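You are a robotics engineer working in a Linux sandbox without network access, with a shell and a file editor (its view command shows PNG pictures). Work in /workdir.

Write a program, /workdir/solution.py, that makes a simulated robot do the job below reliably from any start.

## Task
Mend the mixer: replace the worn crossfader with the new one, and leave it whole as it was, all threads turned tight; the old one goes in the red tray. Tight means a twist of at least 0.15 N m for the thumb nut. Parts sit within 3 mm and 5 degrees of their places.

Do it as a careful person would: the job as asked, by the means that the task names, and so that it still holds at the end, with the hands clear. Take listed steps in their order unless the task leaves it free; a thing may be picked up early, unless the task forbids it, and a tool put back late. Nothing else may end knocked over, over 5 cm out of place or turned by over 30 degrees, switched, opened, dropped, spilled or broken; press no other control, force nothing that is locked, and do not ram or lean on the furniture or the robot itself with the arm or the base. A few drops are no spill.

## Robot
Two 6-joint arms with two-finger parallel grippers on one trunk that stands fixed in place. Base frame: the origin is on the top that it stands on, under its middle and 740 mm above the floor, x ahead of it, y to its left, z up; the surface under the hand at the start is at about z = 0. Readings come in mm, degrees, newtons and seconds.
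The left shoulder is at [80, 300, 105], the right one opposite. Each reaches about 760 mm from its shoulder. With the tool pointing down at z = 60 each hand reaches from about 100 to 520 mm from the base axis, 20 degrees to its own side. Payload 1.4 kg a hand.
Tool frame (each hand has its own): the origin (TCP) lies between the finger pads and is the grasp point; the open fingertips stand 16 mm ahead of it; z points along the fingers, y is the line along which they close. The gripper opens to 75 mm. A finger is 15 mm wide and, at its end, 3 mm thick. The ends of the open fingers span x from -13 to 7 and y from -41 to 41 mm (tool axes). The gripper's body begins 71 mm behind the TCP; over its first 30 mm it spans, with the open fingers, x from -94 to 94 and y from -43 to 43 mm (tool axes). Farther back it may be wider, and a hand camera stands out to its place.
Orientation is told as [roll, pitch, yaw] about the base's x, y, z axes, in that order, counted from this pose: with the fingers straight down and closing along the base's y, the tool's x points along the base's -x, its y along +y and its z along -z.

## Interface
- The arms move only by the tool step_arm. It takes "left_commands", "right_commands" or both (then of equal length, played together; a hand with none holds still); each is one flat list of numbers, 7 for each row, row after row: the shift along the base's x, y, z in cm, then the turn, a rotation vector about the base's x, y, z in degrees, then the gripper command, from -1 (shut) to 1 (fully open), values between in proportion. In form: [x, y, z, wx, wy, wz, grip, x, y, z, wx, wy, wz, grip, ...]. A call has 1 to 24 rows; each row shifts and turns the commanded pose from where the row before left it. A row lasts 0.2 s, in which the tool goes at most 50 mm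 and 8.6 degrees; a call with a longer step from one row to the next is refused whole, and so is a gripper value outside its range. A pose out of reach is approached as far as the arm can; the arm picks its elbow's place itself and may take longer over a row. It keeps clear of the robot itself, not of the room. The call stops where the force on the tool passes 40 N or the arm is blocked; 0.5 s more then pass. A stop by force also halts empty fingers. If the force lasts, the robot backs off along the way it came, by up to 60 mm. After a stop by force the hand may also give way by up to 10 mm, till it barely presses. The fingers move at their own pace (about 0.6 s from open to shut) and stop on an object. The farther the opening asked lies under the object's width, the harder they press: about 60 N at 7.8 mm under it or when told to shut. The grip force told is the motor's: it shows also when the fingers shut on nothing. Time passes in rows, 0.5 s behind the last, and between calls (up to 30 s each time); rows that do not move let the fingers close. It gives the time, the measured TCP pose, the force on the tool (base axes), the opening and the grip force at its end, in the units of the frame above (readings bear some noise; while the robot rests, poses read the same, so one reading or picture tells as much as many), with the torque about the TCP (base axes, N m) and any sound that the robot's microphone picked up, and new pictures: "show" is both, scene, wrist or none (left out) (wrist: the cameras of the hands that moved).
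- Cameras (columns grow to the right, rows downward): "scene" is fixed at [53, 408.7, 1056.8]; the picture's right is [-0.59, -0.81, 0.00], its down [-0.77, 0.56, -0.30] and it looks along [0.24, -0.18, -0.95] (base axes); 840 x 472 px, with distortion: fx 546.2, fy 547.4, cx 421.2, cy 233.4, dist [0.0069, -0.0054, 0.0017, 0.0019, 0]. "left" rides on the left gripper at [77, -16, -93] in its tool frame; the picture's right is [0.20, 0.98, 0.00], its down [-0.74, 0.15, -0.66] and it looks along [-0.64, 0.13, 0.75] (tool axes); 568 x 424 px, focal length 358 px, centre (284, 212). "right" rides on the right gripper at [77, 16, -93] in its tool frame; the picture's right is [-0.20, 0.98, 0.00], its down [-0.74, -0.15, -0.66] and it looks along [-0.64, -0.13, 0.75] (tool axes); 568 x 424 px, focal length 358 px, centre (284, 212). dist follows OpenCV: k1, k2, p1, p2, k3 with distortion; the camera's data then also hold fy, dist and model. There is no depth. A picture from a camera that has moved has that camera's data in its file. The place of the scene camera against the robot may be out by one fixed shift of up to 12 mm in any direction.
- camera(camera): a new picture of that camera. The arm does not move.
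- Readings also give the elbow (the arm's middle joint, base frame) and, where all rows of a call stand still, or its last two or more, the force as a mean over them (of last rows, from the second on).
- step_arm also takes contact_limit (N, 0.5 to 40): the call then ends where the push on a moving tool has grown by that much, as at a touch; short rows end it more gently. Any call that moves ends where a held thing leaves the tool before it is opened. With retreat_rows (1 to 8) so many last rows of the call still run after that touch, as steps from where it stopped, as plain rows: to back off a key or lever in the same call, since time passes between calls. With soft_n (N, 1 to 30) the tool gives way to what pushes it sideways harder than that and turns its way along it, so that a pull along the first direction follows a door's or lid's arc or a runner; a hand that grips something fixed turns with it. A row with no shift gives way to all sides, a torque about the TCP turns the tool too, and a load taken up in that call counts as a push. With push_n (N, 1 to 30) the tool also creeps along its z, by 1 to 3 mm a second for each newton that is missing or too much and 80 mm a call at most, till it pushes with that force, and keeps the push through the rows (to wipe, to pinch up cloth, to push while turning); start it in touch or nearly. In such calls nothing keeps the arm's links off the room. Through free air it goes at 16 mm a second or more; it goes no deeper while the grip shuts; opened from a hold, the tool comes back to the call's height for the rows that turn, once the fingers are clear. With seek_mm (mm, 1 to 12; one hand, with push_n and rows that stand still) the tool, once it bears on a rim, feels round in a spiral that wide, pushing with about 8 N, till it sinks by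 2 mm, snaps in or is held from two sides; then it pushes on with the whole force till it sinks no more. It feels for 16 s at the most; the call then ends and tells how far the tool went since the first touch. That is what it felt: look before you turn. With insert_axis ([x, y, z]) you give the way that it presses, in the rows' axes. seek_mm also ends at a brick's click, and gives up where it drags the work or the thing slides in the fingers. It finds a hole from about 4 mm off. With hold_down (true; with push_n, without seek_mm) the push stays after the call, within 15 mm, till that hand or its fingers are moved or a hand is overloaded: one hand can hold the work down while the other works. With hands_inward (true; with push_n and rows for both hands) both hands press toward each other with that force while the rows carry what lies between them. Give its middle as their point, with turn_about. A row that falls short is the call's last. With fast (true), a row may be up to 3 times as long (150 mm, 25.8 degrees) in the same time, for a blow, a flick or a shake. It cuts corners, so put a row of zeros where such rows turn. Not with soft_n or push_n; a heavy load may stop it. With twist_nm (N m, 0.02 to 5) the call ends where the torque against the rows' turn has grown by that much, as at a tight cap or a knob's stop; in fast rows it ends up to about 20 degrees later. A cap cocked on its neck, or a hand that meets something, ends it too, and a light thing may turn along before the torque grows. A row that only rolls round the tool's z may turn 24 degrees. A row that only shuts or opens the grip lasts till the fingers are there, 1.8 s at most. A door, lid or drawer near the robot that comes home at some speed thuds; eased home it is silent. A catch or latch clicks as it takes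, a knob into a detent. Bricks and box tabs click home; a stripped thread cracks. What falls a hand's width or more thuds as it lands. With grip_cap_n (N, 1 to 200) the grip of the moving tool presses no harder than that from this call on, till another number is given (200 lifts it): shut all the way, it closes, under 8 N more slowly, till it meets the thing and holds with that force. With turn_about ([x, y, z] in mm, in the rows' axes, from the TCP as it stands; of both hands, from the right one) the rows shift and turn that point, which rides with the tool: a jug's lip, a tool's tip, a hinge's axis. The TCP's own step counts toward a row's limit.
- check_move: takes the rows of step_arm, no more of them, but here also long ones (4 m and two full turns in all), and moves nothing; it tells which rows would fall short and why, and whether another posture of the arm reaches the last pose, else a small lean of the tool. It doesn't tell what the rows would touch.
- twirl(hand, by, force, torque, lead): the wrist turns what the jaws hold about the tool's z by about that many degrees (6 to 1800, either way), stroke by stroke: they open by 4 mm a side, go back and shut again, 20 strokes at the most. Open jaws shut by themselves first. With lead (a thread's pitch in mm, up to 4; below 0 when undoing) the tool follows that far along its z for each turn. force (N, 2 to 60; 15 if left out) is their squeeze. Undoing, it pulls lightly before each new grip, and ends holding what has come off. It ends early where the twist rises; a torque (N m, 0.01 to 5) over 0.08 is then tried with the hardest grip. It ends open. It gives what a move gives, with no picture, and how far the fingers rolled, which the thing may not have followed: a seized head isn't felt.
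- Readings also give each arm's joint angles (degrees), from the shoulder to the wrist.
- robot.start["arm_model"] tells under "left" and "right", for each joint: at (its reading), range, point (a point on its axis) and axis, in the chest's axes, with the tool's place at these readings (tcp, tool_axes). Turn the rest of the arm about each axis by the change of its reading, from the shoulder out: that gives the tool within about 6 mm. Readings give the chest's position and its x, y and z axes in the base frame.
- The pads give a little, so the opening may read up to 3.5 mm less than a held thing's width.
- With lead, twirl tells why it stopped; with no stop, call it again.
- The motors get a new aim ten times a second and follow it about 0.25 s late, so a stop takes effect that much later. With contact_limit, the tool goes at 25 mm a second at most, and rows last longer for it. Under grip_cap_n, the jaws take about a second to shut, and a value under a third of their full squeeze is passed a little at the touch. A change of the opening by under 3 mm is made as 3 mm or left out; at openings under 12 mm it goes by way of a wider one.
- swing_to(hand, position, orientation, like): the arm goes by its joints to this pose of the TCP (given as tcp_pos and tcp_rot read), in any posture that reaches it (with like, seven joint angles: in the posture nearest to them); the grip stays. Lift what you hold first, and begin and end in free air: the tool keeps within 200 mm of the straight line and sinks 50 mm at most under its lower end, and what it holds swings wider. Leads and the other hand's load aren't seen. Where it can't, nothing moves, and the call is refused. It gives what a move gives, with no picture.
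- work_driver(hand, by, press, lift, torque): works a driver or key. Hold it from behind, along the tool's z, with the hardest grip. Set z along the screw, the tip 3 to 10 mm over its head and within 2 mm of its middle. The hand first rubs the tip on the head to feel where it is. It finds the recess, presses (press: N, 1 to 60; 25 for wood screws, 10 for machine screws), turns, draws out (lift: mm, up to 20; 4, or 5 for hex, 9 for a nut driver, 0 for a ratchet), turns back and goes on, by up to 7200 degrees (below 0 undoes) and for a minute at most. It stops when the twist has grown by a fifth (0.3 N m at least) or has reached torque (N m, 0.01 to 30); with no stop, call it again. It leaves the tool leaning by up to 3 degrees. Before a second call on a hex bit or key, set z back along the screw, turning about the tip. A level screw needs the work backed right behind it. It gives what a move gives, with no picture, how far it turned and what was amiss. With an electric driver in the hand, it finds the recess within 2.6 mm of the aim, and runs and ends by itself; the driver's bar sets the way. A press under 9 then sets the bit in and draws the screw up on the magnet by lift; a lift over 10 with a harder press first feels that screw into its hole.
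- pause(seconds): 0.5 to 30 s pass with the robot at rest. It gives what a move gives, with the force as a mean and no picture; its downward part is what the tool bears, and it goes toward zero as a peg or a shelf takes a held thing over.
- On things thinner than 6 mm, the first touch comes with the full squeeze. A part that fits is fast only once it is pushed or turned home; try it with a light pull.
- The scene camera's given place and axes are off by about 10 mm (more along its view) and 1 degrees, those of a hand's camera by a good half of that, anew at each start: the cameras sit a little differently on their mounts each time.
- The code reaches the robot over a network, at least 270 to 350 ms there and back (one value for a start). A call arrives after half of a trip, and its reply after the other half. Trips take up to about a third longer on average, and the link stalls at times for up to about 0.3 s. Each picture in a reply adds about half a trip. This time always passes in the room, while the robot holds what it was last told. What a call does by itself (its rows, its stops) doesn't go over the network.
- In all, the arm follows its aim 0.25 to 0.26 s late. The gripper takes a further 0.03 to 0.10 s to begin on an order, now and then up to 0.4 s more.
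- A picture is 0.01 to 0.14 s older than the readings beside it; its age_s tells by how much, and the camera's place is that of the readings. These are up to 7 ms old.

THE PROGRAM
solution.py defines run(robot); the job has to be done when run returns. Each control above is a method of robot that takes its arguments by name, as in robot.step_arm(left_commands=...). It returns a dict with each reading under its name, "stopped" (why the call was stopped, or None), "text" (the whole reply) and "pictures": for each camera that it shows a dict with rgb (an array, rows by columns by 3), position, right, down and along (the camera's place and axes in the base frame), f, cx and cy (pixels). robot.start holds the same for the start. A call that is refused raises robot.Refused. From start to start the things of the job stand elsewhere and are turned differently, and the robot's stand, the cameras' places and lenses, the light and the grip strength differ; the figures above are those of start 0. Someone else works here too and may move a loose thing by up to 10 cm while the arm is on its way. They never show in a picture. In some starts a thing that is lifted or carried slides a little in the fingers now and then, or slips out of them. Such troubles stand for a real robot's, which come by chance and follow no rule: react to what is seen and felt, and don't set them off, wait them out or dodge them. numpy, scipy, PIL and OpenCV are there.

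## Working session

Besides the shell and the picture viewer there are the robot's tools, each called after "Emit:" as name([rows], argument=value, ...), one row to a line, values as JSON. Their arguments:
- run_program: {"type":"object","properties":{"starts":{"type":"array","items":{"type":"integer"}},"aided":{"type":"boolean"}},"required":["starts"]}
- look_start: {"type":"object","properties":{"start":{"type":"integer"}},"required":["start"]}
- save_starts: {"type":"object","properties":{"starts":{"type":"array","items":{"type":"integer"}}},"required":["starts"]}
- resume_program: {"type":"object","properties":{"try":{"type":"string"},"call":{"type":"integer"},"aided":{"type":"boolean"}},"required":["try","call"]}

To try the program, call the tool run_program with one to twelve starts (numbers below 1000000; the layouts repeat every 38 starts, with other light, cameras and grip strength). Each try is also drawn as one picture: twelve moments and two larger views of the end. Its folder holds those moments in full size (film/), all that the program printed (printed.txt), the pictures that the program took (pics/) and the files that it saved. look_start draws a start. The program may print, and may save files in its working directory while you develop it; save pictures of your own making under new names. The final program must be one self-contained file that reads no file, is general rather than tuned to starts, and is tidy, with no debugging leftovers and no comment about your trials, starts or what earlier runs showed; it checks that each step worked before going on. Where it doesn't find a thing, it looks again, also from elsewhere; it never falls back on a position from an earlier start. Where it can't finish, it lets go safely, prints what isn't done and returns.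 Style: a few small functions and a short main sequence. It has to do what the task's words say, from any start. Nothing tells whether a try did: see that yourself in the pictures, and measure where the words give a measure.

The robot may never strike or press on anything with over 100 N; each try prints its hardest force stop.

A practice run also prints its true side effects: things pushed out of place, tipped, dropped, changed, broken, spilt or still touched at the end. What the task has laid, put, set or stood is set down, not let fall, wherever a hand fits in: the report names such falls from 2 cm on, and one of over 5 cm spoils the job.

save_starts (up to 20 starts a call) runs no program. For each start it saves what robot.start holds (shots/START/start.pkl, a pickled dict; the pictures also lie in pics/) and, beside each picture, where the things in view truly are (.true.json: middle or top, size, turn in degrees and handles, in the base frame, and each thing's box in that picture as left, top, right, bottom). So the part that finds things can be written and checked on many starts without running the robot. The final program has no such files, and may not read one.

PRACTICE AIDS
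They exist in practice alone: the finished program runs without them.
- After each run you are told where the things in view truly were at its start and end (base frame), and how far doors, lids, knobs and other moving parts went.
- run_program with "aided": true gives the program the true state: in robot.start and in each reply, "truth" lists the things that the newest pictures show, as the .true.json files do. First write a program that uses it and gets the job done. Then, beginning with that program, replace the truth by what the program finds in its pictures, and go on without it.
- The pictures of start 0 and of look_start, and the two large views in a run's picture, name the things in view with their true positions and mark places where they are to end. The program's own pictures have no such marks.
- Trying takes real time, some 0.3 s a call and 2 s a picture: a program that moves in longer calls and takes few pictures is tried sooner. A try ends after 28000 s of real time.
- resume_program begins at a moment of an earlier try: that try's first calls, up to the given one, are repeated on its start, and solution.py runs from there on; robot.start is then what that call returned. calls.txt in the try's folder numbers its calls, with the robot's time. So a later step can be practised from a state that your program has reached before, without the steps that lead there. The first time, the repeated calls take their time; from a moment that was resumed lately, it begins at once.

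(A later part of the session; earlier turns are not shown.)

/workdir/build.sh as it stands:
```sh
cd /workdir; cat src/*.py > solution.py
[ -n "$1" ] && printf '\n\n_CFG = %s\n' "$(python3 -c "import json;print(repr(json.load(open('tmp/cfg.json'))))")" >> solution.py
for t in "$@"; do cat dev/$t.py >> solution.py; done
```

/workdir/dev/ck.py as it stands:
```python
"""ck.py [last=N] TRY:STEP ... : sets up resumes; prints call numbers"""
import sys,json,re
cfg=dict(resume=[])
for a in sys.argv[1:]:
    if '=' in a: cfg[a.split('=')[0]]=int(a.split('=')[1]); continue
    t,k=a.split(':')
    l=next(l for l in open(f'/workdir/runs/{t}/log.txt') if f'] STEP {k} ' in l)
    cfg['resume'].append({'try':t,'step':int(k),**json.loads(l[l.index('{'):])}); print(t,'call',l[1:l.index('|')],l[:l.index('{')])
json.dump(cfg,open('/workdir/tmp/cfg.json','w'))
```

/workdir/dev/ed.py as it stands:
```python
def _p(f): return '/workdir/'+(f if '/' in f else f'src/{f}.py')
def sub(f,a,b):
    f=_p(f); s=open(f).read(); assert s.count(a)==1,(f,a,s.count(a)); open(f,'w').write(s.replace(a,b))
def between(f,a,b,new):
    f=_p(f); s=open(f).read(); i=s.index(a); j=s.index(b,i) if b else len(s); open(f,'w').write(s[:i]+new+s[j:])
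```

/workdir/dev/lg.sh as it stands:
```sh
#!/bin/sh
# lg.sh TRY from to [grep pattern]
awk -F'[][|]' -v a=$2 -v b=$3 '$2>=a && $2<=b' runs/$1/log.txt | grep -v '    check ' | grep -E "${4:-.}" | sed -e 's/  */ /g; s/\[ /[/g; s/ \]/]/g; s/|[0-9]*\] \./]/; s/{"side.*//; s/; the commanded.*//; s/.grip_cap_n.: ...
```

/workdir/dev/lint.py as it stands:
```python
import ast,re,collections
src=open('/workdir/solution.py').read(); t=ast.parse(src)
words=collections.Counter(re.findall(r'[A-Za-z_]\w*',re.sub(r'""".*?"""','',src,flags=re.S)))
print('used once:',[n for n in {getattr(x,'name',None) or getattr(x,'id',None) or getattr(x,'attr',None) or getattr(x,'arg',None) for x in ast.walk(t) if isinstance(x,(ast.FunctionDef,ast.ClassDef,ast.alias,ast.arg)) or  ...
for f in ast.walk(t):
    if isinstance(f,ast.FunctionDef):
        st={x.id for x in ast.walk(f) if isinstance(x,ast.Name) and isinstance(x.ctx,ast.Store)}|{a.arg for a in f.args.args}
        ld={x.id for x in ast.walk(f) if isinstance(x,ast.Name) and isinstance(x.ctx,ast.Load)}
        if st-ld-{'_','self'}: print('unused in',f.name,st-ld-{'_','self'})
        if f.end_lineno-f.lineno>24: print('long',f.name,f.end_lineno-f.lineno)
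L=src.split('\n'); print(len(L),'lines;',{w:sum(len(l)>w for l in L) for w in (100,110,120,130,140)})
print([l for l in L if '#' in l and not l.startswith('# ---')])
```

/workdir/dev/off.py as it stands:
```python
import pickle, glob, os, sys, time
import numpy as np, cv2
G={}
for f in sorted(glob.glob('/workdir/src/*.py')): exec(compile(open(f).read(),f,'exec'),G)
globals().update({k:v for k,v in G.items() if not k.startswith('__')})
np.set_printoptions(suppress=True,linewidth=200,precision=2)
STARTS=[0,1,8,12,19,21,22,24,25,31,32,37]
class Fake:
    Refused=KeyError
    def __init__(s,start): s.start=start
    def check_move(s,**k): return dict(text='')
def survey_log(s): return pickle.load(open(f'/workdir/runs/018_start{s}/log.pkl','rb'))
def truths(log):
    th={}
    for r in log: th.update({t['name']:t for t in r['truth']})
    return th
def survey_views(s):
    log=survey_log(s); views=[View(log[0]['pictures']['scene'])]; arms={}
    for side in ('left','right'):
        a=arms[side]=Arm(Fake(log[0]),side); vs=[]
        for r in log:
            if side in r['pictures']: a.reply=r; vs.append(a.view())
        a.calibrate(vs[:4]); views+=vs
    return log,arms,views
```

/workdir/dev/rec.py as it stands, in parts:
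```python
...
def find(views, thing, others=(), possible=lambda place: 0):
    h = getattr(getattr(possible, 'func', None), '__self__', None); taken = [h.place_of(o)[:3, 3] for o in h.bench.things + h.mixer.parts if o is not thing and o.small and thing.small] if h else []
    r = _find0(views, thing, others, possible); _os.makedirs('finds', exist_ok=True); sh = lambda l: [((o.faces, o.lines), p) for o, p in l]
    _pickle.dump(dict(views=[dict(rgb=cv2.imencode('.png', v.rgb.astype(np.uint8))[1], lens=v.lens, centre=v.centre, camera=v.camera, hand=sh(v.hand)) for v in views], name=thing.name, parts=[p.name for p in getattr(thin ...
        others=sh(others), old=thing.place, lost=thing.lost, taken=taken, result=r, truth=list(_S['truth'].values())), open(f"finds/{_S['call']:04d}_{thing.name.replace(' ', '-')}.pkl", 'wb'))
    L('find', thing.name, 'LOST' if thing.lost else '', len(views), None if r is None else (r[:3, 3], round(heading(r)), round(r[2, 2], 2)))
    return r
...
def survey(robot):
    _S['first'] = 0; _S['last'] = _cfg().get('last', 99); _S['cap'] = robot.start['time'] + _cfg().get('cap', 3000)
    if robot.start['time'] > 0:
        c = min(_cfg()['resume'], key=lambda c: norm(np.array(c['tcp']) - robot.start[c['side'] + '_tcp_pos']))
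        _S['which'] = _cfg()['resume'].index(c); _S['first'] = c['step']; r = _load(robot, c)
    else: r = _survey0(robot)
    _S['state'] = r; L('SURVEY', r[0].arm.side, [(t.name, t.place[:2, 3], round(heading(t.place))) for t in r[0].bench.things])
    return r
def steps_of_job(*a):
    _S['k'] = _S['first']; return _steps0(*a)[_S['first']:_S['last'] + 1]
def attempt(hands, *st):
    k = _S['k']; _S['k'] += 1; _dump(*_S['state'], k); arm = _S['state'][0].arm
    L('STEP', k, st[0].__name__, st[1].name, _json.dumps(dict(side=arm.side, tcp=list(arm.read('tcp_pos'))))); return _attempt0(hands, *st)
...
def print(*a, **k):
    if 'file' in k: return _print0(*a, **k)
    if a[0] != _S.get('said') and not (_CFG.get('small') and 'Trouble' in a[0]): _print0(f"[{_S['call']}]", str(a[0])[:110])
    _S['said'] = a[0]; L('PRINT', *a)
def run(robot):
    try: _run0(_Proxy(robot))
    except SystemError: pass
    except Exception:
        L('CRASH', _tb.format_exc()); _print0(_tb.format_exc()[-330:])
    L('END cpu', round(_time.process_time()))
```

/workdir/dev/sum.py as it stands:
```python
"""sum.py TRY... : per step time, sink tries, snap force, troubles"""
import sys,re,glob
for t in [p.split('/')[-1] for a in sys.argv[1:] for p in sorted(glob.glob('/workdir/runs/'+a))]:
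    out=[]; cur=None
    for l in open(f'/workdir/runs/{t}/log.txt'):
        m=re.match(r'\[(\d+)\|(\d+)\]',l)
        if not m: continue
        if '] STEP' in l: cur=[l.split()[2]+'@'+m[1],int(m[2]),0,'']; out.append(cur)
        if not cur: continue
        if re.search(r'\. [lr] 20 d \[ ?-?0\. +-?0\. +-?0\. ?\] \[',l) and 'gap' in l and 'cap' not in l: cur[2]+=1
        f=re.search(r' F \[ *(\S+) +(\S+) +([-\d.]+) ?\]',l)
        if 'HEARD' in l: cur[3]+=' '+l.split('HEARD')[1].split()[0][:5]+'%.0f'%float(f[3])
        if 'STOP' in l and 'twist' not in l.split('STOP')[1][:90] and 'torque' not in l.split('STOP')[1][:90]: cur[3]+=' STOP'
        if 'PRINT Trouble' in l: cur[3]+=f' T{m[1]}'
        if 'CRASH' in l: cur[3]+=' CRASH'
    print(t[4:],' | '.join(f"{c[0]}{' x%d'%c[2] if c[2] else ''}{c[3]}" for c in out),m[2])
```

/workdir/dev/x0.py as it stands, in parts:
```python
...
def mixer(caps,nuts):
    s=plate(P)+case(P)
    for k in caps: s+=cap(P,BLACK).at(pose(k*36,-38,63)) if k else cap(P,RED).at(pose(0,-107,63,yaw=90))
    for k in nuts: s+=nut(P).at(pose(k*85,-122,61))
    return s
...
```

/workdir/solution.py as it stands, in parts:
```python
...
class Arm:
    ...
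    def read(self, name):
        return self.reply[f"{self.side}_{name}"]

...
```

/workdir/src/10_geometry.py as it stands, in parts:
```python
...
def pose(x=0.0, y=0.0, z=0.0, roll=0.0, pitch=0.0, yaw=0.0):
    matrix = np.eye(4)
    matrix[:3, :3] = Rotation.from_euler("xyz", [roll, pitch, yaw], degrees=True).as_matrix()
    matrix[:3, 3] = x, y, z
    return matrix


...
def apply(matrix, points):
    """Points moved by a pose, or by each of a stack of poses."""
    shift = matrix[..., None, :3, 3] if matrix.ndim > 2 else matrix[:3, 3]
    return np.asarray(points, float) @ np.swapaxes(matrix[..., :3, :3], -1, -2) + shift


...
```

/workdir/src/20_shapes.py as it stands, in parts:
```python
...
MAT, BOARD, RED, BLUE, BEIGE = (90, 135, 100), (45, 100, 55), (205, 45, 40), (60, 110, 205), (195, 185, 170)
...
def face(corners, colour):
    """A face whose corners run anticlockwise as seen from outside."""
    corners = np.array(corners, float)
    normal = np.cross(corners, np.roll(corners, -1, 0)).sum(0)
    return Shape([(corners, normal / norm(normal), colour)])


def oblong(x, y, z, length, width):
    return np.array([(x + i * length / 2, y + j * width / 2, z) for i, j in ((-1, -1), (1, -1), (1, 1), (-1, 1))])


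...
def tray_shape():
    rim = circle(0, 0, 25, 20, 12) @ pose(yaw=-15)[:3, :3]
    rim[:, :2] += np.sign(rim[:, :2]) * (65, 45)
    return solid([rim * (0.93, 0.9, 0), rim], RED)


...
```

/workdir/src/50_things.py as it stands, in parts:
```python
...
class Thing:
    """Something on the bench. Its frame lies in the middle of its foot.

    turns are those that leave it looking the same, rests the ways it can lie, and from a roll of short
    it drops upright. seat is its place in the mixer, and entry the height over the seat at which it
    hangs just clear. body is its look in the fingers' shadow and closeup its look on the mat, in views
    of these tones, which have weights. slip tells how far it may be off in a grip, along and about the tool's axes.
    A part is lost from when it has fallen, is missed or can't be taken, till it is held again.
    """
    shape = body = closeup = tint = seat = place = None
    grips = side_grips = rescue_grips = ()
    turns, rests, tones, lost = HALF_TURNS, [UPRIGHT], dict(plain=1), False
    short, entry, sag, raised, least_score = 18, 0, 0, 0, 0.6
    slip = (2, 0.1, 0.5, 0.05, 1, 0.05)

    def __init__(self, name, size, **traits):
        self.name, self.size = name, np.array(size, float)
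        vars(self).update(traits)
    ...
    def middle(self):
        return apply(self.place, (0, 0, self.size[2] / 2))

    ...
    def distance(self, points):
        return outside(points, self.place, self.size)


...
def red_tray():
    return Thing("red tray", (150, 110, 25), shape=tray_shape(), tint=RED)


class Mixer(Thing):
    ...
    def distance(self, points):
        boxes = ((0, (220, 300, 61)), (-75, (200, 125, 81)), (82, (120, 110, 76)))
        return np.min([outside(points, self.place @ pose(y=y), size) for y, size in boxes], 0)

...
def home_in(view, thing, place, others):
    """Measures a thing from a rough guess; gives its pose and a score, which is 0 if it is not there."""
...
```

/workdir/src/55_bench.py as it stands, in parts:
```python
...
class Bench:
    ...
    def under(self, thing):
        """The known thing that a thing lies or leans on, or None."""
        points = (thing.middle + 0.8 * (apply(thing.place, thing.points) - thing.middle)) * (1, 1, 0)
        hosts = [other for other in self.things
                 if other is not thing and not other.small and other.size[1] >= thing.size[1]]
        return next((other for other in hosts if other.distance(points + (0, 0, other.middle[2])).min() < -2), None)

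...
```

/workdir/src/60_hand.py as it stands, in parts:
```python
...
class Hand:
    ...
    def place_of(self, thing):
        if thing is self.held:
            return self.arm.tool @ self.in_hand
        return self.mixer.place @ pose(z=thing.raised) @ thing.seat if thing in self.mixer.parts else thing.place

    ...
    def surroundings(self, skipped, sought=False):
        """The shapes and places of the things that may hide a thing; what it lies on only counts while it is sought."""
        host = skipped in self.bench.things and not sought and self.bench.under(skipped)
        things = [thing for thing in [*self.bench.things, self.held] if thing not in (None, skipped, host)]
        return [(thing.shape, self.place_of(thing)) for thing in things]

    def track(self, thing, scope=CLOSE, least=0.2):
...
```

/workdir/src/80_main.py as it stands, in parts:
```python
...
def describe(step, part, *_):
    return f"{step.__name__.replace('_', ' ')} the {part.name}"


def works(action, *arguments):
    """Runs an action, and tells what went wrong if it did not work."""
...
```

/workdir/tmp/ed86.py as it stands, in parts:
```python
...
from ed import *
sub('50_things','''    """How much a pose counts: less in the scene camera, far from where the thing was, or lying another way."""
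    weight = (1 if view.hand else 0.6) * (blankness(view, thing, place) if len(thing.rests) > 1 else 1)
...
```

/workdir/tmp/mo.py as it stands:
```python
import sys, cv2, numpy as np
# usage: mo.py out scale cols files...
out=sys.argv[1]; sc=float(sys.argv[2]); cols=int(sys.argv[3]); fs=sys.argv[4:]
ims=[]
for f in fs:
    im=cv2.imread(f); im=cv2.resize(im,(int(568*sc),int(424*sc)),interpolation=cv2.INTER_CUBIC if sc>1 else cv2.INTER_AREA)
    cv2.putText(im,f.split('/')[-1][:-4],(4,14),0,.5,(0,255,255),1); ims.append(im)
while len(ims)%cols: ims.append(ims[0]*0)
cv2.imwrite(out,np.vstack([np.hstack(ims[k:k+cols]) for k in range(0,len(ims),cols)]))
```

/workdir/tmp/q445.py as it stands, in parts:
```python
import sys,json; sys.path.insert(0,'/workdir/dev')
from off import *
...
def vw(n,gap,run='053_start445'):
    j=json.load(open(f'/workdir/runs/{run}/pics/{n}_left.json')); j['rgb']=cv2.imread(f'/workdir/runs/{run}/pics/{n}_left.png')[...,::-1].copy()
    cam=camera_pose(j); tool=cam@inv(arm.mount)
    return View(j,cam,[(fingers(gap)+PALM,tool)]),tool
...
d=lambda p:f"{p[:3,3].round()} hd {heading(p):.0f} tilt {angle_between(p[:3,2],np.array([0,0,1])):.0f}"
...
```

```bash
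cd /workdir; cat > tmp/ed88.py <<'E'
import sys; sys.path.insert(0,'/workdir/dev')
from ed import *
sub('50_things','''    A part is lost from when''','''    floor is what shows behind a part that lies in it. A part is lost from when''')
sub('50_things','''    floor is what shows behind a part that lies in it. A part is lost from when it has fallen, is missed or can't be taken, till it is held again.
''','''    floor is what shows behind a part that lies in the thing.
    A part is lost from when it has fallen, is missed or can't be taken, till it is held again.
''')
sub('50_things','shape = body = closeup = tint = seat = place = None','shape = body = closeup = floor = tint = seat = place = None')
sub('50_things','shape=tray_shape(), tint=RED)','shape=tray_shape(), floor=face(oblong(0, 0, 0, 150, 110), RED), tint=RED)')
sub('60_hand','''        """The shapes and places of the things that may hide a thing; what it lies on only counts while it is sought."""
''','''        """The shapes and places of the things around a thing; what it lies on only hides it while it is sought."""
''')
sub('60_hand','''        return [(thing.shape, self.place_of(thing)) for thing in things]
''','''        floor = [(host.floor, pose(z=skipped.level) @ host.levelled)] if host and host.floor else []
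        return [(thing.shape, self.place_of(thing)) for thing in things] + floor
''')
between('80_main','def run(robot):','','''def work_through(hand, steps):
    """Does the steps in their order, and gives those that are not done.

    Once the worn crossfader is off the mixer, the mixer is put together even if the tray was missed.
    """
    worn, missed = hand.mixer.fader, []
    for count, step in enumerate(steps):
        if not attempt(hand, *step):
            if step[0] is not scrap or worn not in hand.bench.things or hand.bench.under(worn) is hand.mixer:
                return missed + steps[count:]
            missed.append(step)
    return missed


def run(robot):
    try:
        hand, tray, new_fader = survey(robot)
    except Trouble as trouble:
        return print(f"Nothing is done: {trouble}.")
    undone = work_through(hand, steps_of_job(hand.mixer, tray, new_fader))
    works(hand.rest)
    works(hand.helper.rest)
    print(f"Not done: {', '.join(describe(*step) for step in undone)}." if undone else "The mixer is mended.")
''')
E
python3 tmp/ed88.py; sed -n '85,112p' dev/rec.py; cat >> tmp/q445.py <<'E'
print('with floor')
f.place=pose(576,390,8,yaw=-165)
for n,gap in ((417,37),(420,37),(423,75),(426,75),(428,75),(431,75),(433,75),(437,75),(439,75)):
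    v,tool=vw(n,gap); oth=[(tray.floor,pose(z=f.level)@tray.levelled)]
    p=find([v],f,oth)
    if p is not None:
        s=home_in(v,f,p,oth)[1]; c=apply(p,f.points)*(1,1,0)+(0,0,tray.middle[2])
        print(n,'fader',d(p),'s %.2f'%s,'out',tray.distance(c).max().round(1)); f.place=p
    else: print(n,None)
E
python3 tmp/q445.py | sed -n '/with floor/,$p'
```

```text
    for t, l in zip(al, d.get("lost", [])): t.lost = l
    things = [al[i] for i in d['loose']]; mixer.parts = [al[i] for i in d['parts']]; hands = []
    for a, b, h in zip(arms, arms[::-1], d['hands']):
        a.reply, a.mount, a.opening = now, h['mount'], h['opening']; a.aim = a.tool; a.gains = h.get('gains', 1)
        bench = Bench.__new__(Bench); bench.things, bench.fixtures = things, robot_parts(a, b); xx, yy = np.meshgrid(*[np.arange(360) * 5] * 2); bench.cells = np.dstack([xx - 600, yy - 900, 0 * xx]); bench.mat, bench.open = h['mat'].astype(np.float32), h['open'].astype(np.float32)
        hands.append(Hand(a, bench, mixer))
    hands[0].helper, hands[1].helper = hands[::-1]
    return hands[0], tray, fader
_survey0, _steps0, _attempt0, _run0 = survey, steps_of_job, attempt, run
def _cfg(): return _CFG
def survey(robot):
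    _S['first'] = 0; _S['last'] = _cfg().get('last', 99); _S['cap'] = robot.start['time'] + _cfg().get('cap', 3000)
    if robot.start['time'] > 0:
        c = min(_cfg()['resume'], key=lambda c: norm(np.array(c['tcp']) - robot.start[c['side'] + '_tcp_pos']))
        _S['which'] = _cfg()['resume'].index(c); _S['first'] = c['step']; r = _load(robot, c)
    else: r = _survey0(robot)
    _S['state'] = r; L('SURVEY', r[0].arm.side, [(t.name, t.place[:2, 3], round(heading(t.place))) for t in r[0].bench.things])
    return r
def steps_of_job(*a):
    _S['k'] = _S['first']; return _steps0(*a)[_S['first']:_S['last'] + 1]
def attempt(hands, *st):
    k = _S['k']; _S['k'] += 1; _dump(*_S['state'], k); arm = _S['state'][0].arm
    L('STEP', k, st[0].__name__, st[1].name, _json.dumps(dict(side=arm.side, tcp=list(arm.read('tcp_pos'))))); return _attempt0(hands, *st)
_print0 = print
def print(*a, **k):
    if 'file' in k: return _print0(*a, **k)
    if a[0] != _S.get('said') and not (_CFG.get('small') and 'Trouble' in a[0]): _print0(f"[{_S['call']}]", str(a[0])[:110])
    _S['said'] = a[0]; L('PRINT', *a)
with floor
417 fader [593. 400.   6.] hd -164 tilt 1 s 0.61 out -10.4
420 fader [596. 402.   7.] hd -164 tilt 1 s 0.63 out -10.5
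423 fader [604. 402.  10.] hd -166 tilt 1 s 0.49 out -10.4
426 fader [602. 402.  10.] hd -165 tilt 1 s 0.54 out -10.5
428 fader [622. 407.  14.] hd -165 tilt 1 s 0.51 out -9.5
431 fader [621. 406.  14.] hd -165 tilt 1 s 0.48 out -9.8
433 fader [721. 253.  26.] hd -126 tilt 90 s 0.42 out 162.7
437 fader [775. 345.  30.] hd -125 tilt 90 s 0.48 out 130.2
439 fader [777. 338.  30.] hd -124 tilt 90 s 0.47 out 131.7
```

```bash
cd /workdir; python3 dev/ck.py cap=4800; sh build.sh; python3 dev/lint.py; sh build.sh rec; python3 -c "import ast;ast.parse(open('solution.py').read())"; rm -rf runs/04[7-9]_*/pics
```

```text
used once: ['__add__', 'numpy']
long render 26
unused in patch {'rest'}
2063 lines; {100: 195, 110: 77, 120: 0, 130: 0, 140: 0}
[]
```

Emit:
run_program(starts=[456,458,460,462,465,468,471,473,479,483])

```text
start 456: the program ran to its end; ended at 2028 s after 752 calls; force stops 0; side effects: none; picture: runs/054_start456/film.png
truly, at the start (base frame, mm): scratch mixer middle [370.0, 19.0, 38.0], turned -159.0 degrees; face plate middle [343.0, 90.0, 69.0], turned -159.0 degrees; new crossfader middle [262.0, 275.0, 10.0], turned 133.0 degrees; thumb nut middle [407.0, 163.0, 69.0], turned -159.0 degrees; black fader cap middle [390.0, 68.0, 72.0], turned -159.0 degrees; thumb nut middle [247.0, 104.0, 69.0], turned -159.0 degrees; black fader cap middle [323.0, 42.0, 72.0], turned -159.0 degrees; red fader cap middle [332.0, 120.0, 72.0], turned -159.0 degrees; scrap tray top [396.0, 368.0, 4.0], turned -51.0 degrees; cable tie tub middle [460.0, -346.0, 56.0], turned -135.0 degrees; red tray middle [396.0, 368.0, 13.0], turned -51.0 degrees; jack packet middle [368.0, -424.0, 20.0], turned -128.0 degrees; contact cleaner tin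 middle [283.0, -509.0, 70.0], turned -135.0 degrees; leaflet middle [716.0, 250.0, 133.0], turned -120.0 degrees
truly, at the end (base frame, mm): scratch mixer middle [369.0, 20.0, 38.0], turned -159.0 degrees; face plate middle [343.0, 91.0, 69.0], turned -159.0 degrees; new crossfader middle [331.0, 120.0, 54.0], turned 21.0 degrees; thumb nut middle [406.0, 164.0, 69.0], turned -44.0 degrees; black fader cap middle [389.0, 68.0, 72.0], turned -159.0 degrees; black fader cap middle [322.0, 43.0, 72.0], turned -160.0 degrees; red fader cap middle [331.0, 120.0, 72.0], turned -159.0 degrees; worn crossfader middle [394.0, 370.0, 23.0], turned 129.0 degrees; scrap tray top [396.0, 368.0, 4.0], turned -51.0 degrees; contact cleaner tin middle [283.0, -509.0, 70.0], turned -135.0 degrees; jack packet middle [368.0, -424.0, 20.0], turned -128.0 degrees; red tray middle [396.0, 368.0, 13.0], turned -51.0 degrees; cable tie tub middle [460.0, -346.0, 56.0], turned -135.0 degrees
[752] The mixer is mended.

start 458: the program ran to its end; ended at 2110 s after 809 calls; force stops 0; side effects: none; picture: runs/054_start458/film.png
truly, at the start (base frame, mm): scratch mixer middle [330.0, 68.0, 38.0], turned -135.0 degrees; face plate middle [277.0, 121.0, 69.0], turned -135.0 degrees; new crossfader middle [100.0, 58.0, 10.0], turned -4.0 degrees; thumb nut middle [304.0, 214.0, 69.0], turned -135.0 degrees; black fader cap middle [328.0, 120.0, 72.0], turned -135.0 degrees; thumb nut middle [183.0, 94.0, 69.0], turned -135.0 degrees; black fader cap middle [277.0, 69.0, 72.0], turned -135.0 degrees; red fader cap middle [254.0, 144.0, 72.0], turned -135.0 degrees; scrap tray top [402.0, 316.0, 4.0], turned -101.0 degrees; red tray middle [402.0, 316.0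, 13.0], turned -101.0 degrees; cable tie tub middle [354.0, -382.0, 56.0], turned -135.0 degrees; jack packet middle [262.0, -460.0, 20.0], turned -128.0 degrees; leaflet middle [774.0, 220.0, 133.0], turned -126.0 degrees; contact cleaner tin middle [177.0, -544.0, 70.0], turned -135.0 degrees
truly, at the end (base frame, mm): scratch mixer middle [330.0, 68.0, 38.0], turned -135.0 degrees; face plate middle [276.0, 121.0, 69.0], turned -135.0 degrees; new crossfader middle [254.0, 144.0, 54.0], turned -135.0 degrees; thumb nut middle [304.0, 214.0, 69.0], turned -41.0 degrees; black fader cap middle [328.0, 120.0, 72.0], turned -135.0 degrees; black fader cap middle [277.0, 70.0, 72.0], turned -135.0 degrees; red fader cap middle [254.0, 144.0, 72.0], turned -136.0 degrees; worn crossfader middle [400.0, 317.0, 23.0], turned -86.0 degrees; scrap tray top [402.0, 316.0, 4.0], turned -101.0 degrees; cable tie tub middle [354.0, -382.0, 56.0], turned -135.0 degrees; jack packet middle [262.0, -460.0, 20.0], turned -128.0 degrees; contact cleaner tin middle [177.0, -544.0, 70.0], turned -135.0 degrees; red tray middle [402.0, 316.0, 13.0], turned -101.0 degrees
[583] Trouble: the right nut is not where it was.
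[809] The mixer is mended.

start 460: the program ran to its end; ended at 2986 s after 1093 calls; force stops 0; side effects: none; picture: runs/054_start460/film.png
truly, at the start (base frame, mm): scratch mixer middle [287.0, 165.0, 38.0], turned -146.0 degrees; face plate middle [245.0, 227.0, 69.0], turned -146.0 degrees; new crossfader middle [143.0, -74.0, 10.0], turned 29.0 degrees; thumb nut middle [289.0, 314.0, 69.0], turned -146.0 degrees; black fader cap middle [296.0, 217.0, 72.0], turned -146.0 degrees; thumb nut middle [148.0, 219.0, 69.0], turned -146.0 degrees; black fader cap middle [236.0, 176.0, 72.0], turned -146.0 degrees; red fader cap middle [227.0, 254.0, 72.0], turned -146.0 degrees; worn crossfader middle [227.0, 254.0, 54.0], turned -146.0 degrees; scrap tray top [415.0, 384.0, 4.0], turned -115.0 degrees; cable tie tub middle [389.0, -346.0, 56.0], turned -135.0 degrees; red tray middle [415.0, 384.0, 13.0], turned -115.0 degrees; leaflet middle [712.0, 278.0, 133.0], turned -125.0 degrees; contact cleaner tin middle [212.0, -509.0, 70.0], turned -135.0 degrees
truly, at the end (base frame, mm): scratch mixer middle [287.0, 165.0, 38.0], turned -146.0 degrees; face plate middle [244.0, 227.0, 69.0], turned -146.0 degrees; new crossfader middle [228.0, 254.0, 54.0], turned -146.0 degrees; thumb nut middle [290.0, 314.0, 69.0], turned -48.0 degrees; black fader cap middle [296.0, 217.0, 72.0], turned -146.0 degrees; thumb nut middle [149.0, 219.0, 69.0], turned -63.0 degrees; black fader cap middle [236.0, 177.0, 72.0], turned -146.0 degrees; red fader cap middle [228.0, 254.0, 72.0], turned -146.0 degrees; worn crossfader middle [416.0, 385.0, 23.0], turned -115.0 degrees; scrap tray top [415.0, 384.0, 4.0], turned -115.0 degrees;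 jack packet middle [297.0, -424.0, 20.0], turned -128.0 degrees; contact cleaner tin middle [212.0, -509.0, 70.0], turned -135.0 degrees; cable tie tub middle [389.0, -346.0, 56.0], turned -135.0 degrees; red tray middle [415.0, 384.0, 13.0], turned -115.0 degrees
[140] Trouble: the new crossfader does not stand.
[1093] The mixer is mended.

start 462: the program ran to its end; ended at 1932 s after 712 calls; force stops 0; side effects: none; picture: runs/054_start462/film.png
truly, at the start (base frame, mm): scratch mixer middle [371.0, 144.0, 38.0], turned -125.0 degrees; face plate middle [310.0, 187.0, 69.0], turned -125.0 degrees; new crossfader middle [152.0, 56.0, 10.0], turned 112.0 degrees; thumb nut middle [320.0, 283.0, 69.0], turned -125.0 degrees; black fader cap middle [361.0, 195.0, 72.0], turned -125.0 degrees; thumb nut middle [222.0, 144.0, 69.0], turned -125.0 degrees; black fader cap middle [319.0, 136.0, 72.0], turned -125.0 degrees; red fader cap middle [283.0, 205.0, 72.0], turned -125.0 degrees; worn crossfader middle [283.0, 205.0, 54.0], turned -125.0 degrees; scrap tray top [469.0, 425.0, 4.0], turned -125.0 degrees; cable tie tub middle [460.0, -346.0, 56.0], turned -135.0 degrees; jack packet middle [368.0, -424.0, 20.0], turned -128.0 degrees; red tray middle [469.0, 425.0, 13.0], turned -125.0 degrees; contact cleaner tin middle [283.0, -509.0, 70.0], turned -135.0 degrees; leaflet middle [807.0, 269.0, 133.0], turned -146.0 degrees
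truly, at the end (base frame, mm): scratch mixer middle [371.0, 144.0, 38.0], turned -125.0 degrees; face plate middle [309.0, 186.0, 69.0], turned -125.0 degrees; new crossfader middle [284.0, 205.0, 54.0], turned 55.0 degrees; thumb nut middle [320.0, 283.0, 69.0], turned -26.0 degrees; black fader cap middle [361.0, 195.0, 72.0], turned -125.0 degrees; thumb nut middle [223.0, 144.0, 69.0], turned -44.0 degrees; black fader cap middle [320.0, 136.0, 72.0], turned -125.0 degrees; red fader cap middle [284.0, 205.0, 72.0], turned -125.0 degrees; worn crossfader middle [467.0, 424.0, 23.0], turned -95.0 degrees; scrap tray top [469.0, 425.0, 4.0], turned -125.0 degrees; contact cleaner tin middle [283.0, -509.0, 70.0], turned -135.0 degrees; jack packet middle [368.0, -424.0, 20.0], turned -128.0 degrees; cable tie tub middle [460.0, -346.0, 56.0], turned -135.0 degrees; red tray middle [469.0, 425.0, 13.0], turned -125.0 degrees
[712] The mixer is mended.

start 465: the program ran to its end; ended at 1930 s after 699 calls; force stops 0; side effects: none; picture: runs/054_start465/film.png
truly, at the start (base frame, mm): scratch mixer middle [291.0, 126.0, 38.0], turned -138.0 degrees; face plate middle [241.0, 182.0, 69.0], turned -138.0 degrees; new crossfader middle [149.0, -31.0, 10.0], turned 84.0 degrees; thumb nut middle [274.0, 274.0, 69.0], turned -138.0 degrees; black fader cap middle [293.0, 178.0, 72.0], turned -138.0 degrees; thumb nut middle [147.0, 161.0, 69.0], turned -138.0 degrees; black fader cap middle [239.0, 130.0, 72.0], turned -138.0 degrees; red fader cap middle [220.0, 206.0, 72.0], turned -138.0 degrees; scrap tray top [470.0, 304.0, 4.0], turned -150.0 degrees; red tray middle [470.0, 304.0, 13.0], turned -150.0 degrees; cable tie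 tub middle [389.0, -417.0, 56.0], turned -135.0 degrees; jack packet middle [297.0, -495.0, 20.0], turned -128.0 degrees; contact cleaner tin middle [212.0, -580.0, 70.0], turned -135.0 degrees; leaflet middle [737.0, 242.0, 133.0], turned -144.0 degrees
truly, at the end (base frame, mm): scratch mixer middle [291.0, 126.0, 38.0], turned -139.0 degrees; face plate middle [243.0, 183.0, 69.0], turned -138.0 degrees; new crossfader middle [221.0, 206.0, 54.0], turned -139.0 degrees; thumb nut middle [275.0, 274.0, 69.0], turned -32.0 degrees; black fader cap middle [293.0, 179.0, 72.0], turned -138.0 degrees; black fader cap middle [239.0, 131.0, 72.0], turned 41.0 degrees; red fader cap middle [221.0, 206.0, 72.0], turned -139.0 degrees; worn crossfader middle [470.0, 304.0, 23.0], turned -135.0 degrees; scrap tray top [470.0, 304.0, 4.0], turned -150.0 degrees; cable tie tub middle [389.0, -417.0, 56.0], turned -135.0 degrees; jack packet middle [297.0, -495.0, 20.0], turned -128.0 degrees; contact cleaner tin middle [212.0, -580.0, 70.0], turned -135.0 degrees; red tray middle [470.0, 304.0, 13.0], turned -150.0 degrees
[699] The mixer is mended.

start 468: the program ran to its end; ended at 2070 s after 748 calls; force stops 0; side effects: none; picture: runs/054_start468/film.png
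truly, at the start (base frame, mm): scratch mixer middle [341.0, 231.0, 38.0], turned -129.0 degrees; face plate middle [283.0, 278.0, 69.0], turned -129.0 degrees; new crossfader middle [314.0, -8.0, 10.0], turned 102.0 degrees; thumb nut middle [300.0, 374.0, 69.0], turned -129.0 degrees; black fader cap middle [334.0, 283.0, 72.0], turned -129.0 degrees; thumb nut middle [193.0, 241.0, 69.0], turned -129.0 degrees; red fader cap middle [258.0, 298.0, 72.0], turned -129.0 degrees; scrap tray top [518.0, 388.0, 4.0], turned -143.0 degrees; cable tie tub middle [460.0, -346.0, 56.0], turned -135.0 degrees; jack packet middle [368.0, -424.0, 20.0], turned -128.0 degrees; red tray middle [518.0, 388.0, 13.0], turned -143.0 degrees; contact cleaner tin middle [283.0, -509.0, 70.0], turned -135.0 degrees; leaflet middle [796.0, 317.0, 133.0], turned -153.0 degrees
truly, at the end (base frame, mm): scratch mixer middle [342.0, 233.0, 38.0], turned -130.0 degrees; face plate middle [284.0, 282.0, 69.0], turned -130.0 degrees; new crossfader middle [260.0, 302.0, 54.0], turned 50.0 degrees; thumb nut middle [303.0, 377.0, 69.0], turned -11.0 degrees; black fader cap middle [336.0, 285.0, 72.0], turned -130.0 degrees; thumb nut middle [194.0, 246.0, 69.0], turned 12.0 degrees; black fader cap middle [290.0, 230.0, 72.0], turned -130.0 degrees; red fader cap middle [260.0, 302.0, 72.0], turned -130.0 degrees; worn crossfader middle [519.0, 393.0, 23.0], turned 82.0 degrees; scrap tray top [518.0, 388.0, 4.0], turned -143.0 degrees; contact cleaner tin middle [283.0, -509.0, 70.0], turned -135.0 degrees; jack packet middle [368.0, -424.0, 20.0], turned -128.0 degrees; cable tie tub middle [460.0, -346.0, 56.0], turned -135.0 degrees; red tray middle [518.0, 388.0, 13.0], turned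 -143.0 degrees
[359] Trouble: there is no way to move the new crossfader.
[748] The mixer is mended.

start 471: the program ran to its end; ended at 2289 s after 831 calls; force stops 0; side effects: none; picture: runs/054_start471/film.png
truly, at the start (base frame, mm): scratch mixer middle [341.0, 162.0, 38.0], turned -145.0 degrees; face plate middle [298.0, 223.0, 69.0], turned -145.0 degrees; new crossfader middle [150.0, 31.0, 10.0], turned 140.0 degrees; thumb nut middle [340.0, 311.0, 69.0], turned -145.0 degrees; black fader cap middle [349.0, 214.0, 72.0], turned -145.0 degrees; thumb nut middle [201.0, 213.0, 69.0], turned -145.0 degrees; black fader cap middle [290.0, 172.0, 72.0], turned -145.0 degrees; red fader cap middle [279.0, 249.0, 72.0], turned -145.0 degrees; scrap tray top [507.0, 380.0, 4.0], turned -171.0 degrees; cable tie tub middle [460.0, -346.0, 56.0], turned -135.0 degrees; jack packet middle [368.0, -424.0, 20.0], turned -128.0 degrees; red tray middle [507.0, 380.0, 13.0], turned -171.0 degrees; contact cleaner tin middle [283.0, -509.0, 70.0], turned -135.0 degrees; leaflet middle [817.0, 185.0, 133.0], turned -146.0 degrees
truly, at the end (base frame, mm): scratch mixer middle [343.0, 162.0, 38.0], turned -146.0 degrees; face plate middle [300.0, 223.0, 69.0], turned -146.0 degrees; new crossfader middle [283.0, 250.0, 54.0], turned -146.0 degrees; thumb nut middle [344.0, 311.0, 69.0], turned -48.0 degrees; black fader cap middle [351.0, 214.0, 72.0], turned -145.0 degrees; thumb nut middle [204.0, 215.0, 69.0], turned -94.0 degrees; black fader cap middle [292.0, 173.0, 72.0], turned -146.0 degrees; red fader cap middle [283.0, 250.0, 72.0], turned -146.0 degrees; worn crossfader middle [512.0, 380.0, 23.0], turned -171.0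 degrees; scrap tray top [507.0, 380.0, 4.0], turned -171.0 degrees; contact cleaner tin middle [283.0, -509.0, 70.0], turned -135.0 degrees; jack packet middle [368.0, -424.0, 20.0], turned -128.0 degrees; cable tie tub middle [460.0, -346.0, 56.0], turned -135.0 degrees; red tray middle [507.0, 380.0, 13.0], turned -171.0 degrees
[303] Trouble: stopped in row 7 (left hand): the held thing left the tool; the commanded pose is now the measured on
[678] Trouble: the left cap does not go onto its seat.
[831] The mixer is mended.

start 473: the program ran to its end; ended at 2000 s after 712 calls; force stops 0; side effects: none; picture: runs/054_start473/film.png
truly, at the start (base frame, mm): scratch mixer middle [317.0, 154.0, 38.0], turned -133.0 degrees; face plate middle [263.0, 205.0, 69.0], turned -133.0 degrees; new crossfader middle [262.0, -56.0, 10.0], turned -76.0 degrees; thumb nut middle [287.0, 299.0, 69.0], turned -133.0 degrees; black fader cap middle [314.0, 206.0, 72.0], turned -133.0 degrees; thumb nut middle [170.0, 176.0, 69.0], turned -133.0 degrees; black fader cap middle [265.0, 154.0, 72.0], turned -133.0 degrees; red fader cap middle [239.0, 227.0, 72.0], turned -133.0 degrees; worn crossfader middle [239.0, 227.0, 54.0], turned -133.0 degrees; scrap tray top [443.0, 351.0, 4.0], turned -132.0 degrees; cable tie tub middle [460.0, -346.0, 56.0], turned -135.0 degrees; red tray middle [443.0, 351.0, 13.0], turned -132.0 degrees; jack packet middle [368.0, -424.0, 20.0], turned -128.0 degrees; contact cleaner tin middle [283.0, -509.0, 70.0], turned -135.0 degrees; leaflet middle [824.0, 323.0, 133.0], turned -130.0 degrees
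truly, at the end (base frame, mm): scratch mixer middle [315.0, 154.0, 38.0], turned -132.0 degrees; face plate middle [259.0, 205.0, 69.0], turned -132.0 degrees; new crossfader middle [236.0, 226.0, 54.0], turned -132.0 degrees; thumb nut middle [282.0, 299.0, 69.0], turned -30.0 degrees; black fader cap middle [311.0, 206.0, 72.0], turned -132.0 degrees; thumb nut middle [167.0, 173.0, 69.0], turned -73.0 degrees; black fader cap middle [262.0, 153.0, 72.0], turned 48.0 degrees; red fader cap middle [236.0, 226.0, 72.0], turned -133.0 degrees; worn crossfader middle [446.0, 353.0, 23.0], turned -132.0 degrees; scrap tray top [443.0, 351.0, 4.0], turned -132.0 degrees; contact cleaner tin middle [283.0, -509.0, 70.0], turned -135.0 degrees; jack packet middle [368.0, -424.0, 20.0], turned -128.0 degrees; cable tie tub middle [460.0, -346.0, 56.0], turned -135.0 degrees; red tray middle [443.0, 351.0, 13.0], turned -132.0 degrees
[712] The mixer is mended.

start 479: the program ran to its end; ended at 2155 s after 815 calls; force stops 0; side effects: none; picture: runs/054_start479/film.png
truly, at the start (base frame, mm): scratch mixer middle [468.0, 77.0, 38.0], turned -143.0 degrees; face plate middle [423.0, 137.0, 69.0], turned -143.0 degrees; thumb nut middle [463.0, 225.0, 69.0], turned -143.0 degrees; black fader cap middle [474.0, 129.0, 72.0], turned -143.0 degrees; black fader cap middle [417.0, 85.0, 72.0], turned -143.0 degrees; red fader cap middle [404.0, 162.0, 72.0], turned -143.0 degrees; worn crossfader middle [404.0, 162.0, 54.0], turned -143.0 degrees; scrap tray top [371.0, 362.0, 4.0], turned -126.0 degrees; cable tie tub middle [460.0, -346.0, 56.0], turned -135.0 degrees; red tray middle [371.0, 362.0, 13.0], turned -126.0 degrees;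 jack packet middle [368.0, -424.0, 20.0], turned -128.0 degrees; contact cleaner tin middle [283.0, -509.0, 70.0], turned -135.0 degrees
truly, at the end (base frame, mm): scratch mixer middle [467.0, 77.0, 38.0], turned -143.0 degrees; face plate middle [422.0, 137.0, 69.0], turned -143.0 degrees; thumb nut middle [461.0, 226.0, 69.0], turned 52.0 degrees; black fader cap middle [473.0, 129.0, 72.0], turned -144.0 degrees; thumb nut middle [326.0, 123.0, 69.0], turned -60.0 degrees; black fader cap middle [415.0, 86.0, 72.0], turned -142.0 degrees; red fader cap middle [402.0, 163.0, 72.0], turned -143.0 degrees; worn crossfader middle [368.0, 360.0, 23.0], turned -126.0 degrees; scrap tray top [371.0, 362.0, 4.0], turned -126.0 degrees; contact cleaner tin middle [283.0, -509.0, 70.0], turned -135.0 degrees; red tray middle [371.0, 362.0, 13.0], turned -126.0 degrees; jack packet middle [368.0, -424.0, 20.0], turned -128.0 degrees; cable tie tub middle [460.0, -346.0, 56.0], turned -135.0 degrees
[371] Trouble: there is no way to move the new crossfader.
[815] The mixer is mended.

start 483: the program ran to its end; ended at 2012 s after 725 calls; force stops 0; side effects: none; picture: runs/054_start483/film.png
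truly, at the start (base frame, mm): scratch mixer middle [337.0, 211.0, 38.0], turned -129.0 degrees; face plate middle [278.0, 257.0, 69.0], turned -129.0 degrees; new crossfader middle [170.0, 83.0, 10.0], turned -79.0 degrees; thumb nut middle [294.0, 353.0, 69.0], turned -129.0 degrees; black fader cap middle [329.0, 262.0, 72.0], turned -129.0 degrees; thumb nut middle [188.0, 220.0, 69.0], turned -129.0 degrees; black fader cap middle [284.0, 206.0, 72.0], turned -129.0 degrees; red fader cap middle [253.0, 277.0, 72.0], turned -129.0 degrees; scrap tray top [594.0, 388.0, 4.0], turned -165.0 degrees; cable tie tub middle [460.0, -346.0, 56.0], turned -135.0 degrees; jack packet middle [368.0, -424.0, 20.0], turned -128.0 degrees; red tray middle [594.0, 388.0, 13.0], turned -165.0 degrees; contact cleaner tin middle [283.0, -509.0, 70.0], turned -135.0 degrees; leaflet middle [752.0, 146.0, 133.0], turned -119.0 degrees
truly, at the end (base frame, mm): scratch mixer middle [337.0, 210.0, 38.0], turned -129.0 degrees; face plate middle [278.0, 256.0, 69.0], turned -129.0 degrees; new crossfader middle [253.0, 277.0, 54.0], turned -129.0 degrees; thumb nut middle [295.0, 353.0, 69.0], turned -39.0 degrees; black fader cap middle [330.0, 262.0, 72.0], turned -129.0 degrees; thumb nut middle [188.0, 220.0, 69.0], turned -14.0 degrees; black fader cap middle [285.0, 206.0, 72.0], turned -128.0 degrees; red fader cap middle [253.0, 277.0, 72.0], turned -128.0 degrees; worn crossfader middle [598.0, 392.0, 23.0], turned -135.0 degrees; scrap tray top [594.0, 388.0, 4.0], turned -165.0 degrees; contact cleaner tin middle [283.0, -509.0, 70.0], turned -135.0 degrees; jack packet middle [368.0, -424.0, 20.0], turned -128.0 degrees; cable tie tub middle [460.0, -346.0,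 56.0], turned -135.0 degrees; red tray middle [594.0, 388.0, 13.0], turned -165.0 degrees
[725] The mixer is mended.
```

```bash
cd /workdir; python3 dev/sum.py '054*' | cut -c1-200; python3 - <<'E'
import cv2,numpy as np
ims=[cv2.imread(f'/workdir/runs/{t}/film.png')[600:1000] for t in ('054_start456','054_start458','054_start465','053_start428')]
ims=[cv2.resize(np.hstack([im[80:330,150:550],cv2.resize(im[:,690:1230],(338,250))]),None,fx=1,fy=1) for im in ims]
cv2.imwrite('/workdir/tmp/o.png',np.vstack([np.hstack(ims[:2]),np.hstack(ims[2:])]))
E
ls runs/054_start456/film
```

```text
start456 0@28 | 1@84 pop-2 | 2@114 pop-1 | 3@143 pop-1 | 4@169 | 5@232 | 6@298 | 7@326 pop-0 | 8@354 x1 snap16 | 9@389 x1 | 10@422 x1 | 11@510 x1 | 12@599 x1 snap17 | 13@643 x3 snap23 | 14@704 x1 snap
start458 0@27 | 1@156 pop-1 | 2@184 pop-1 | 3@210 pop-0 | 4@236 | 5@299 | 6@364 | 7@394 pop-2 | 8@417 x1 snap16 | 9@449 x1 | 10@481 x1 | 11@566 x1 T583 | 12@681 x1 snap22 | 13@724 x1 snap14 | 14@767 x
start460 0@28 T140 T266 T392 | 1@464 pop-1 | 2@490 pop-1 | 3@517 pop-1 | 4@542 | 5@605 | 6@668 | 7@698 pop-2 | 8@723 x1 snap20 | 9@760 x1 | 10@793 x1 | 11@880 x1 | 12@970 x1 snap16 | 13@1011 x1 snap14
start462 0@27 | 1@80 pop-0 | 2@107 pop-1 | 3@135 pop-0 | 4@161 | 5@223 | 6@286 | 7@315 pop-1 | 8@340 x1 snap14 | 9@373 x1 | 10@405 x1 | 11@491 x1 | 12@578 x1 snap18 | 13@624 x1 snap22 | 14@668 x1 snap
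start465 0@27 | 1@77 pop-0 | 2@104 pop-1 | 3@130 pop1 | 4@156 | 5@217 | 6@278 | 7@306 pop-2 | 8@330 x1 snap22 | 9@362 x1 | 10@395 x1 | 11@478 x1 | 12@565 x1 snap23 | 13@609 x1 snap23 | 14@654 x1 snap2
start468 0@27 | 1@84 pop-0 | 2@112 pop-0 | 3@141 pop-0 | 4@169 | 5@232 | 6@295 | 7@325 pop-0 | 8@352 x1 T359 snap23 | 9@397 x1 | 10@432 x1 | 11@518 x1 | 12@611 x1 snap19 | 13@656 x1 snap28 | 14@704 x1
start471 0@28 | 1@78 pop-4 | 2@108 pop0 | 3@135 pop0 | 4@164 | 5@228 | 6@290 STOP T303 | 7@309 pop-2 | 8@334 x1 snap14 | 9@367 x1 | 10@397 x1 | 11@485 x1 | 12@574 x11 T678 snap29 | 13@739 x1 snap17 | 
start473 0@27 | 1@53 pop2 | 2@82 pop0 | 3@108 pop0 | 4@135 | 5@198 | 6@262 | 7@291 pop-2 | 8@316 x1 snap24 | 9@353 x3 | 10@400 x1 | 11@490 x1 | 12@579 x1 snap26 | 13@625 x1 snap23 | 14@667 x1 snap26 2
start479 0@28 | 1@86 pop-1 | 2@116 pop-1 | 3@148 pop-1 | 4@177 | 5@240 | 6@305 | 7@335 pop-0 | 8@364 x1 T371 T382 snap18 | 9@422 x1 | 10@456 x3 | 11@562 x1 | 12@655 x3 snap15 | 13@711 x1 snap20 | 14@7
start483 0@27 | 1@91 pop-0 | 2@117 pop0 | 3@145 pop-1 | 4@172 | 5@235 | 6@298 | 7@328 pop-1 | 8@352 x1 snap24 | 9@385 x1 | 10@419 x1 | 11@505 x1 | 12@590 x1 snap12 | 13@629 x1 snap24 | 14@673 x3 snap1
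00_0s.png
01_45s.png
02_110s.png
03_191s.png
04_300s.png
05_476s.png
06_737s.png
07_916s.png
08_1133s.png
09_1399s.png
10_1727s.png
11_2028s.png
```

View /workdir/tmp/o.png

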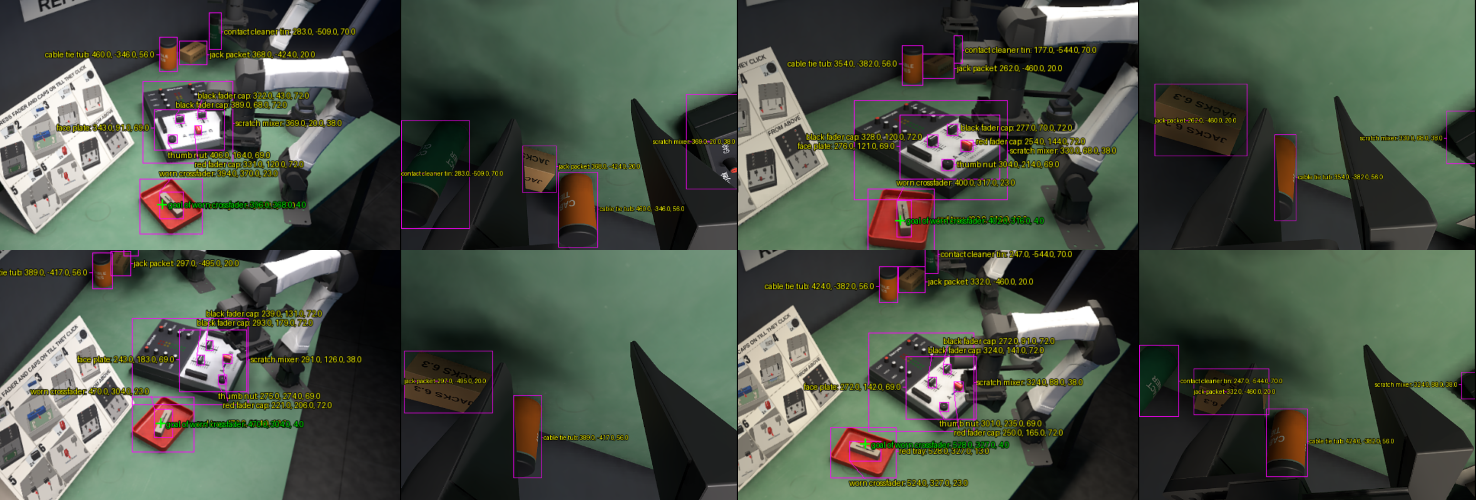

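```bash
cd /workdir; W=130 sh dev/lg.sh 054_start460 26 470 'plan|locate|PRINT' | cut -c1-120 | awk 'NR<=14 || (NR>40 && NR<50)'; echo ...;  W=130 sh dev/lg.sh 054_start460 392 470 'plan|locate|PRINT' | cut -c1-120 | tail -12; f=""; for t in 054_start456 054_start458 054_start465 053_start428; do f="$f $(ls runs/$t/pics/*left.png | sort -V | tail -2 | head -1)"; done; python3 tmp/mo.py tmp/o.png 0.5 4 $f
```

```text
[28|100] locate mixer at [290.4 161.2 3.] up [-0. 0. 1.] hd -147 truth []
[32|100] plan new crossfader w21.4 lean0 to [230.6 -57.2 10.] roll -97->8
[40|133] locate new crossfader at [49.1 -119.8 14.3] up [-0. -1. -0.] hd -152 truth []
[49|149] plan new crossfader w21.4 lean20 to [230.6 -57.2 10.] roll 36->109
[52|160] locate new crossfader at [53.6 -93.1 9.4] up [-0. -1. 0.] hd -151 truth []
[59|174] plan new crossfader w21.4 lean0 to [230.6 -57.2 10.] roll -112->8
[62|187] locate new crossfader at [49.1 -115.3 19.5] up [-0. -1. -0.] hd -152 truth []
[71|204] plan new crossfader w21.4 lean20 to [230.6 -57.2 10.] roll 37->109
[74|215] locate new crossfader at [53.6 -93.1 9.8] up [-0. -1. -0.] hd -151 truth []
[81|229] plan new crossfader w21.4 lean0 to [230.6 -57.2 10.] roll -112->8
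[84|242] locate new crossfader at [49.8 -115.4 20.] up [-0. -1. -0.] hd -152 truth []
[93|259] plan new crossfader w21.4 lean20 to [230.6 -57.2 10.] roll 37->109
[96|270] locate new crossfader at [53.7 -93.1 9.7] up [-0. -1. -0.] hd -151 truth []
[103|284] plan new crossfader w21.4 lean0 to [230.6 -57.2 10.] roll -112->8
[254|641] locate new crossfader at [48.3 -116.3 27.6] up [-0. -1. -0.] hd -152 truth []
[263|658] plan new crossfader w21.4 lean30 to [230.6 -57.2 10.] roll 32->104
[266|668] locate new crossfader at [52.8 -95. 8.7] up [-0. -1. 0.] hd -150 truth []
[266|668] PRINT Trouble: the new crossfader does not stand.
[272|682] locate new crossfader at [55.3 -84. 12.8] up [-0. -1. 0.] hd -150 truth []
[279|695] plan new crossfader w21.4 lean0 to [230.6 -57.2 10.] roll -111->8
[282|708] locate new crossfader at [49. -115.4 20.4] up [0. -1. 0.] hd -152 truth []
[293|726] plan new crossfader w21.4 lean20 to [230.6 -57.2 10.] roll 36->109
[296|742] locate new crossfader at [53.5 -93.3 9.8] up [-0. -1. -0.] hd -151 truth []
...
[398|990] locate new crossfader at [56.1 -83.4 12.6] up [-0. -1. 0.] hd -151 truth []
[405|1003] plan new crossfader w21.4 lean0 to [230.6 -57.2 10.] roll -111->8
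[408|1017] locate new crossfader at [48.7 -115.4 20.3] up [0. -1. 0.] hd -152 truth []
[419|1035] plan new crossfader w21.4 lean0 to [230.6 -57.2 10.] roll -111->8
[422|1053] locate new crossfader at [49.1 -116.5 23.4] up [0. -1. -0.] hd -152 truth []
[428|1069] plan new crossfader w21.4 lean0 to [230.6 -57.2 10.] roll -110->8
[439|1092] locate new crossfader at [232.3 -56.8 15.5] up [-0. -1. -0.] hd 106 truth []
[443|1092] plan new crossfader w7.8 lean30 to [158.5 -37.4 2.8] roll 75->-13
[446|1107] locate new crossfader at [228.6 -61.4 19.2] up [-0. -1. -0.] hd 106 truth []
[452|1123] plan new crossfader w7.8 lean30 to [158.5 -37.4 2.8] roll 74->-13
[462|1144] locate new crossfader at [159.2 -43. 13.3] up [0. 0. 1.] hd -150 truth []
[466|1144] plan left cap w23.4 lean0 to [240. -80. 0.] roll 31->-45
```

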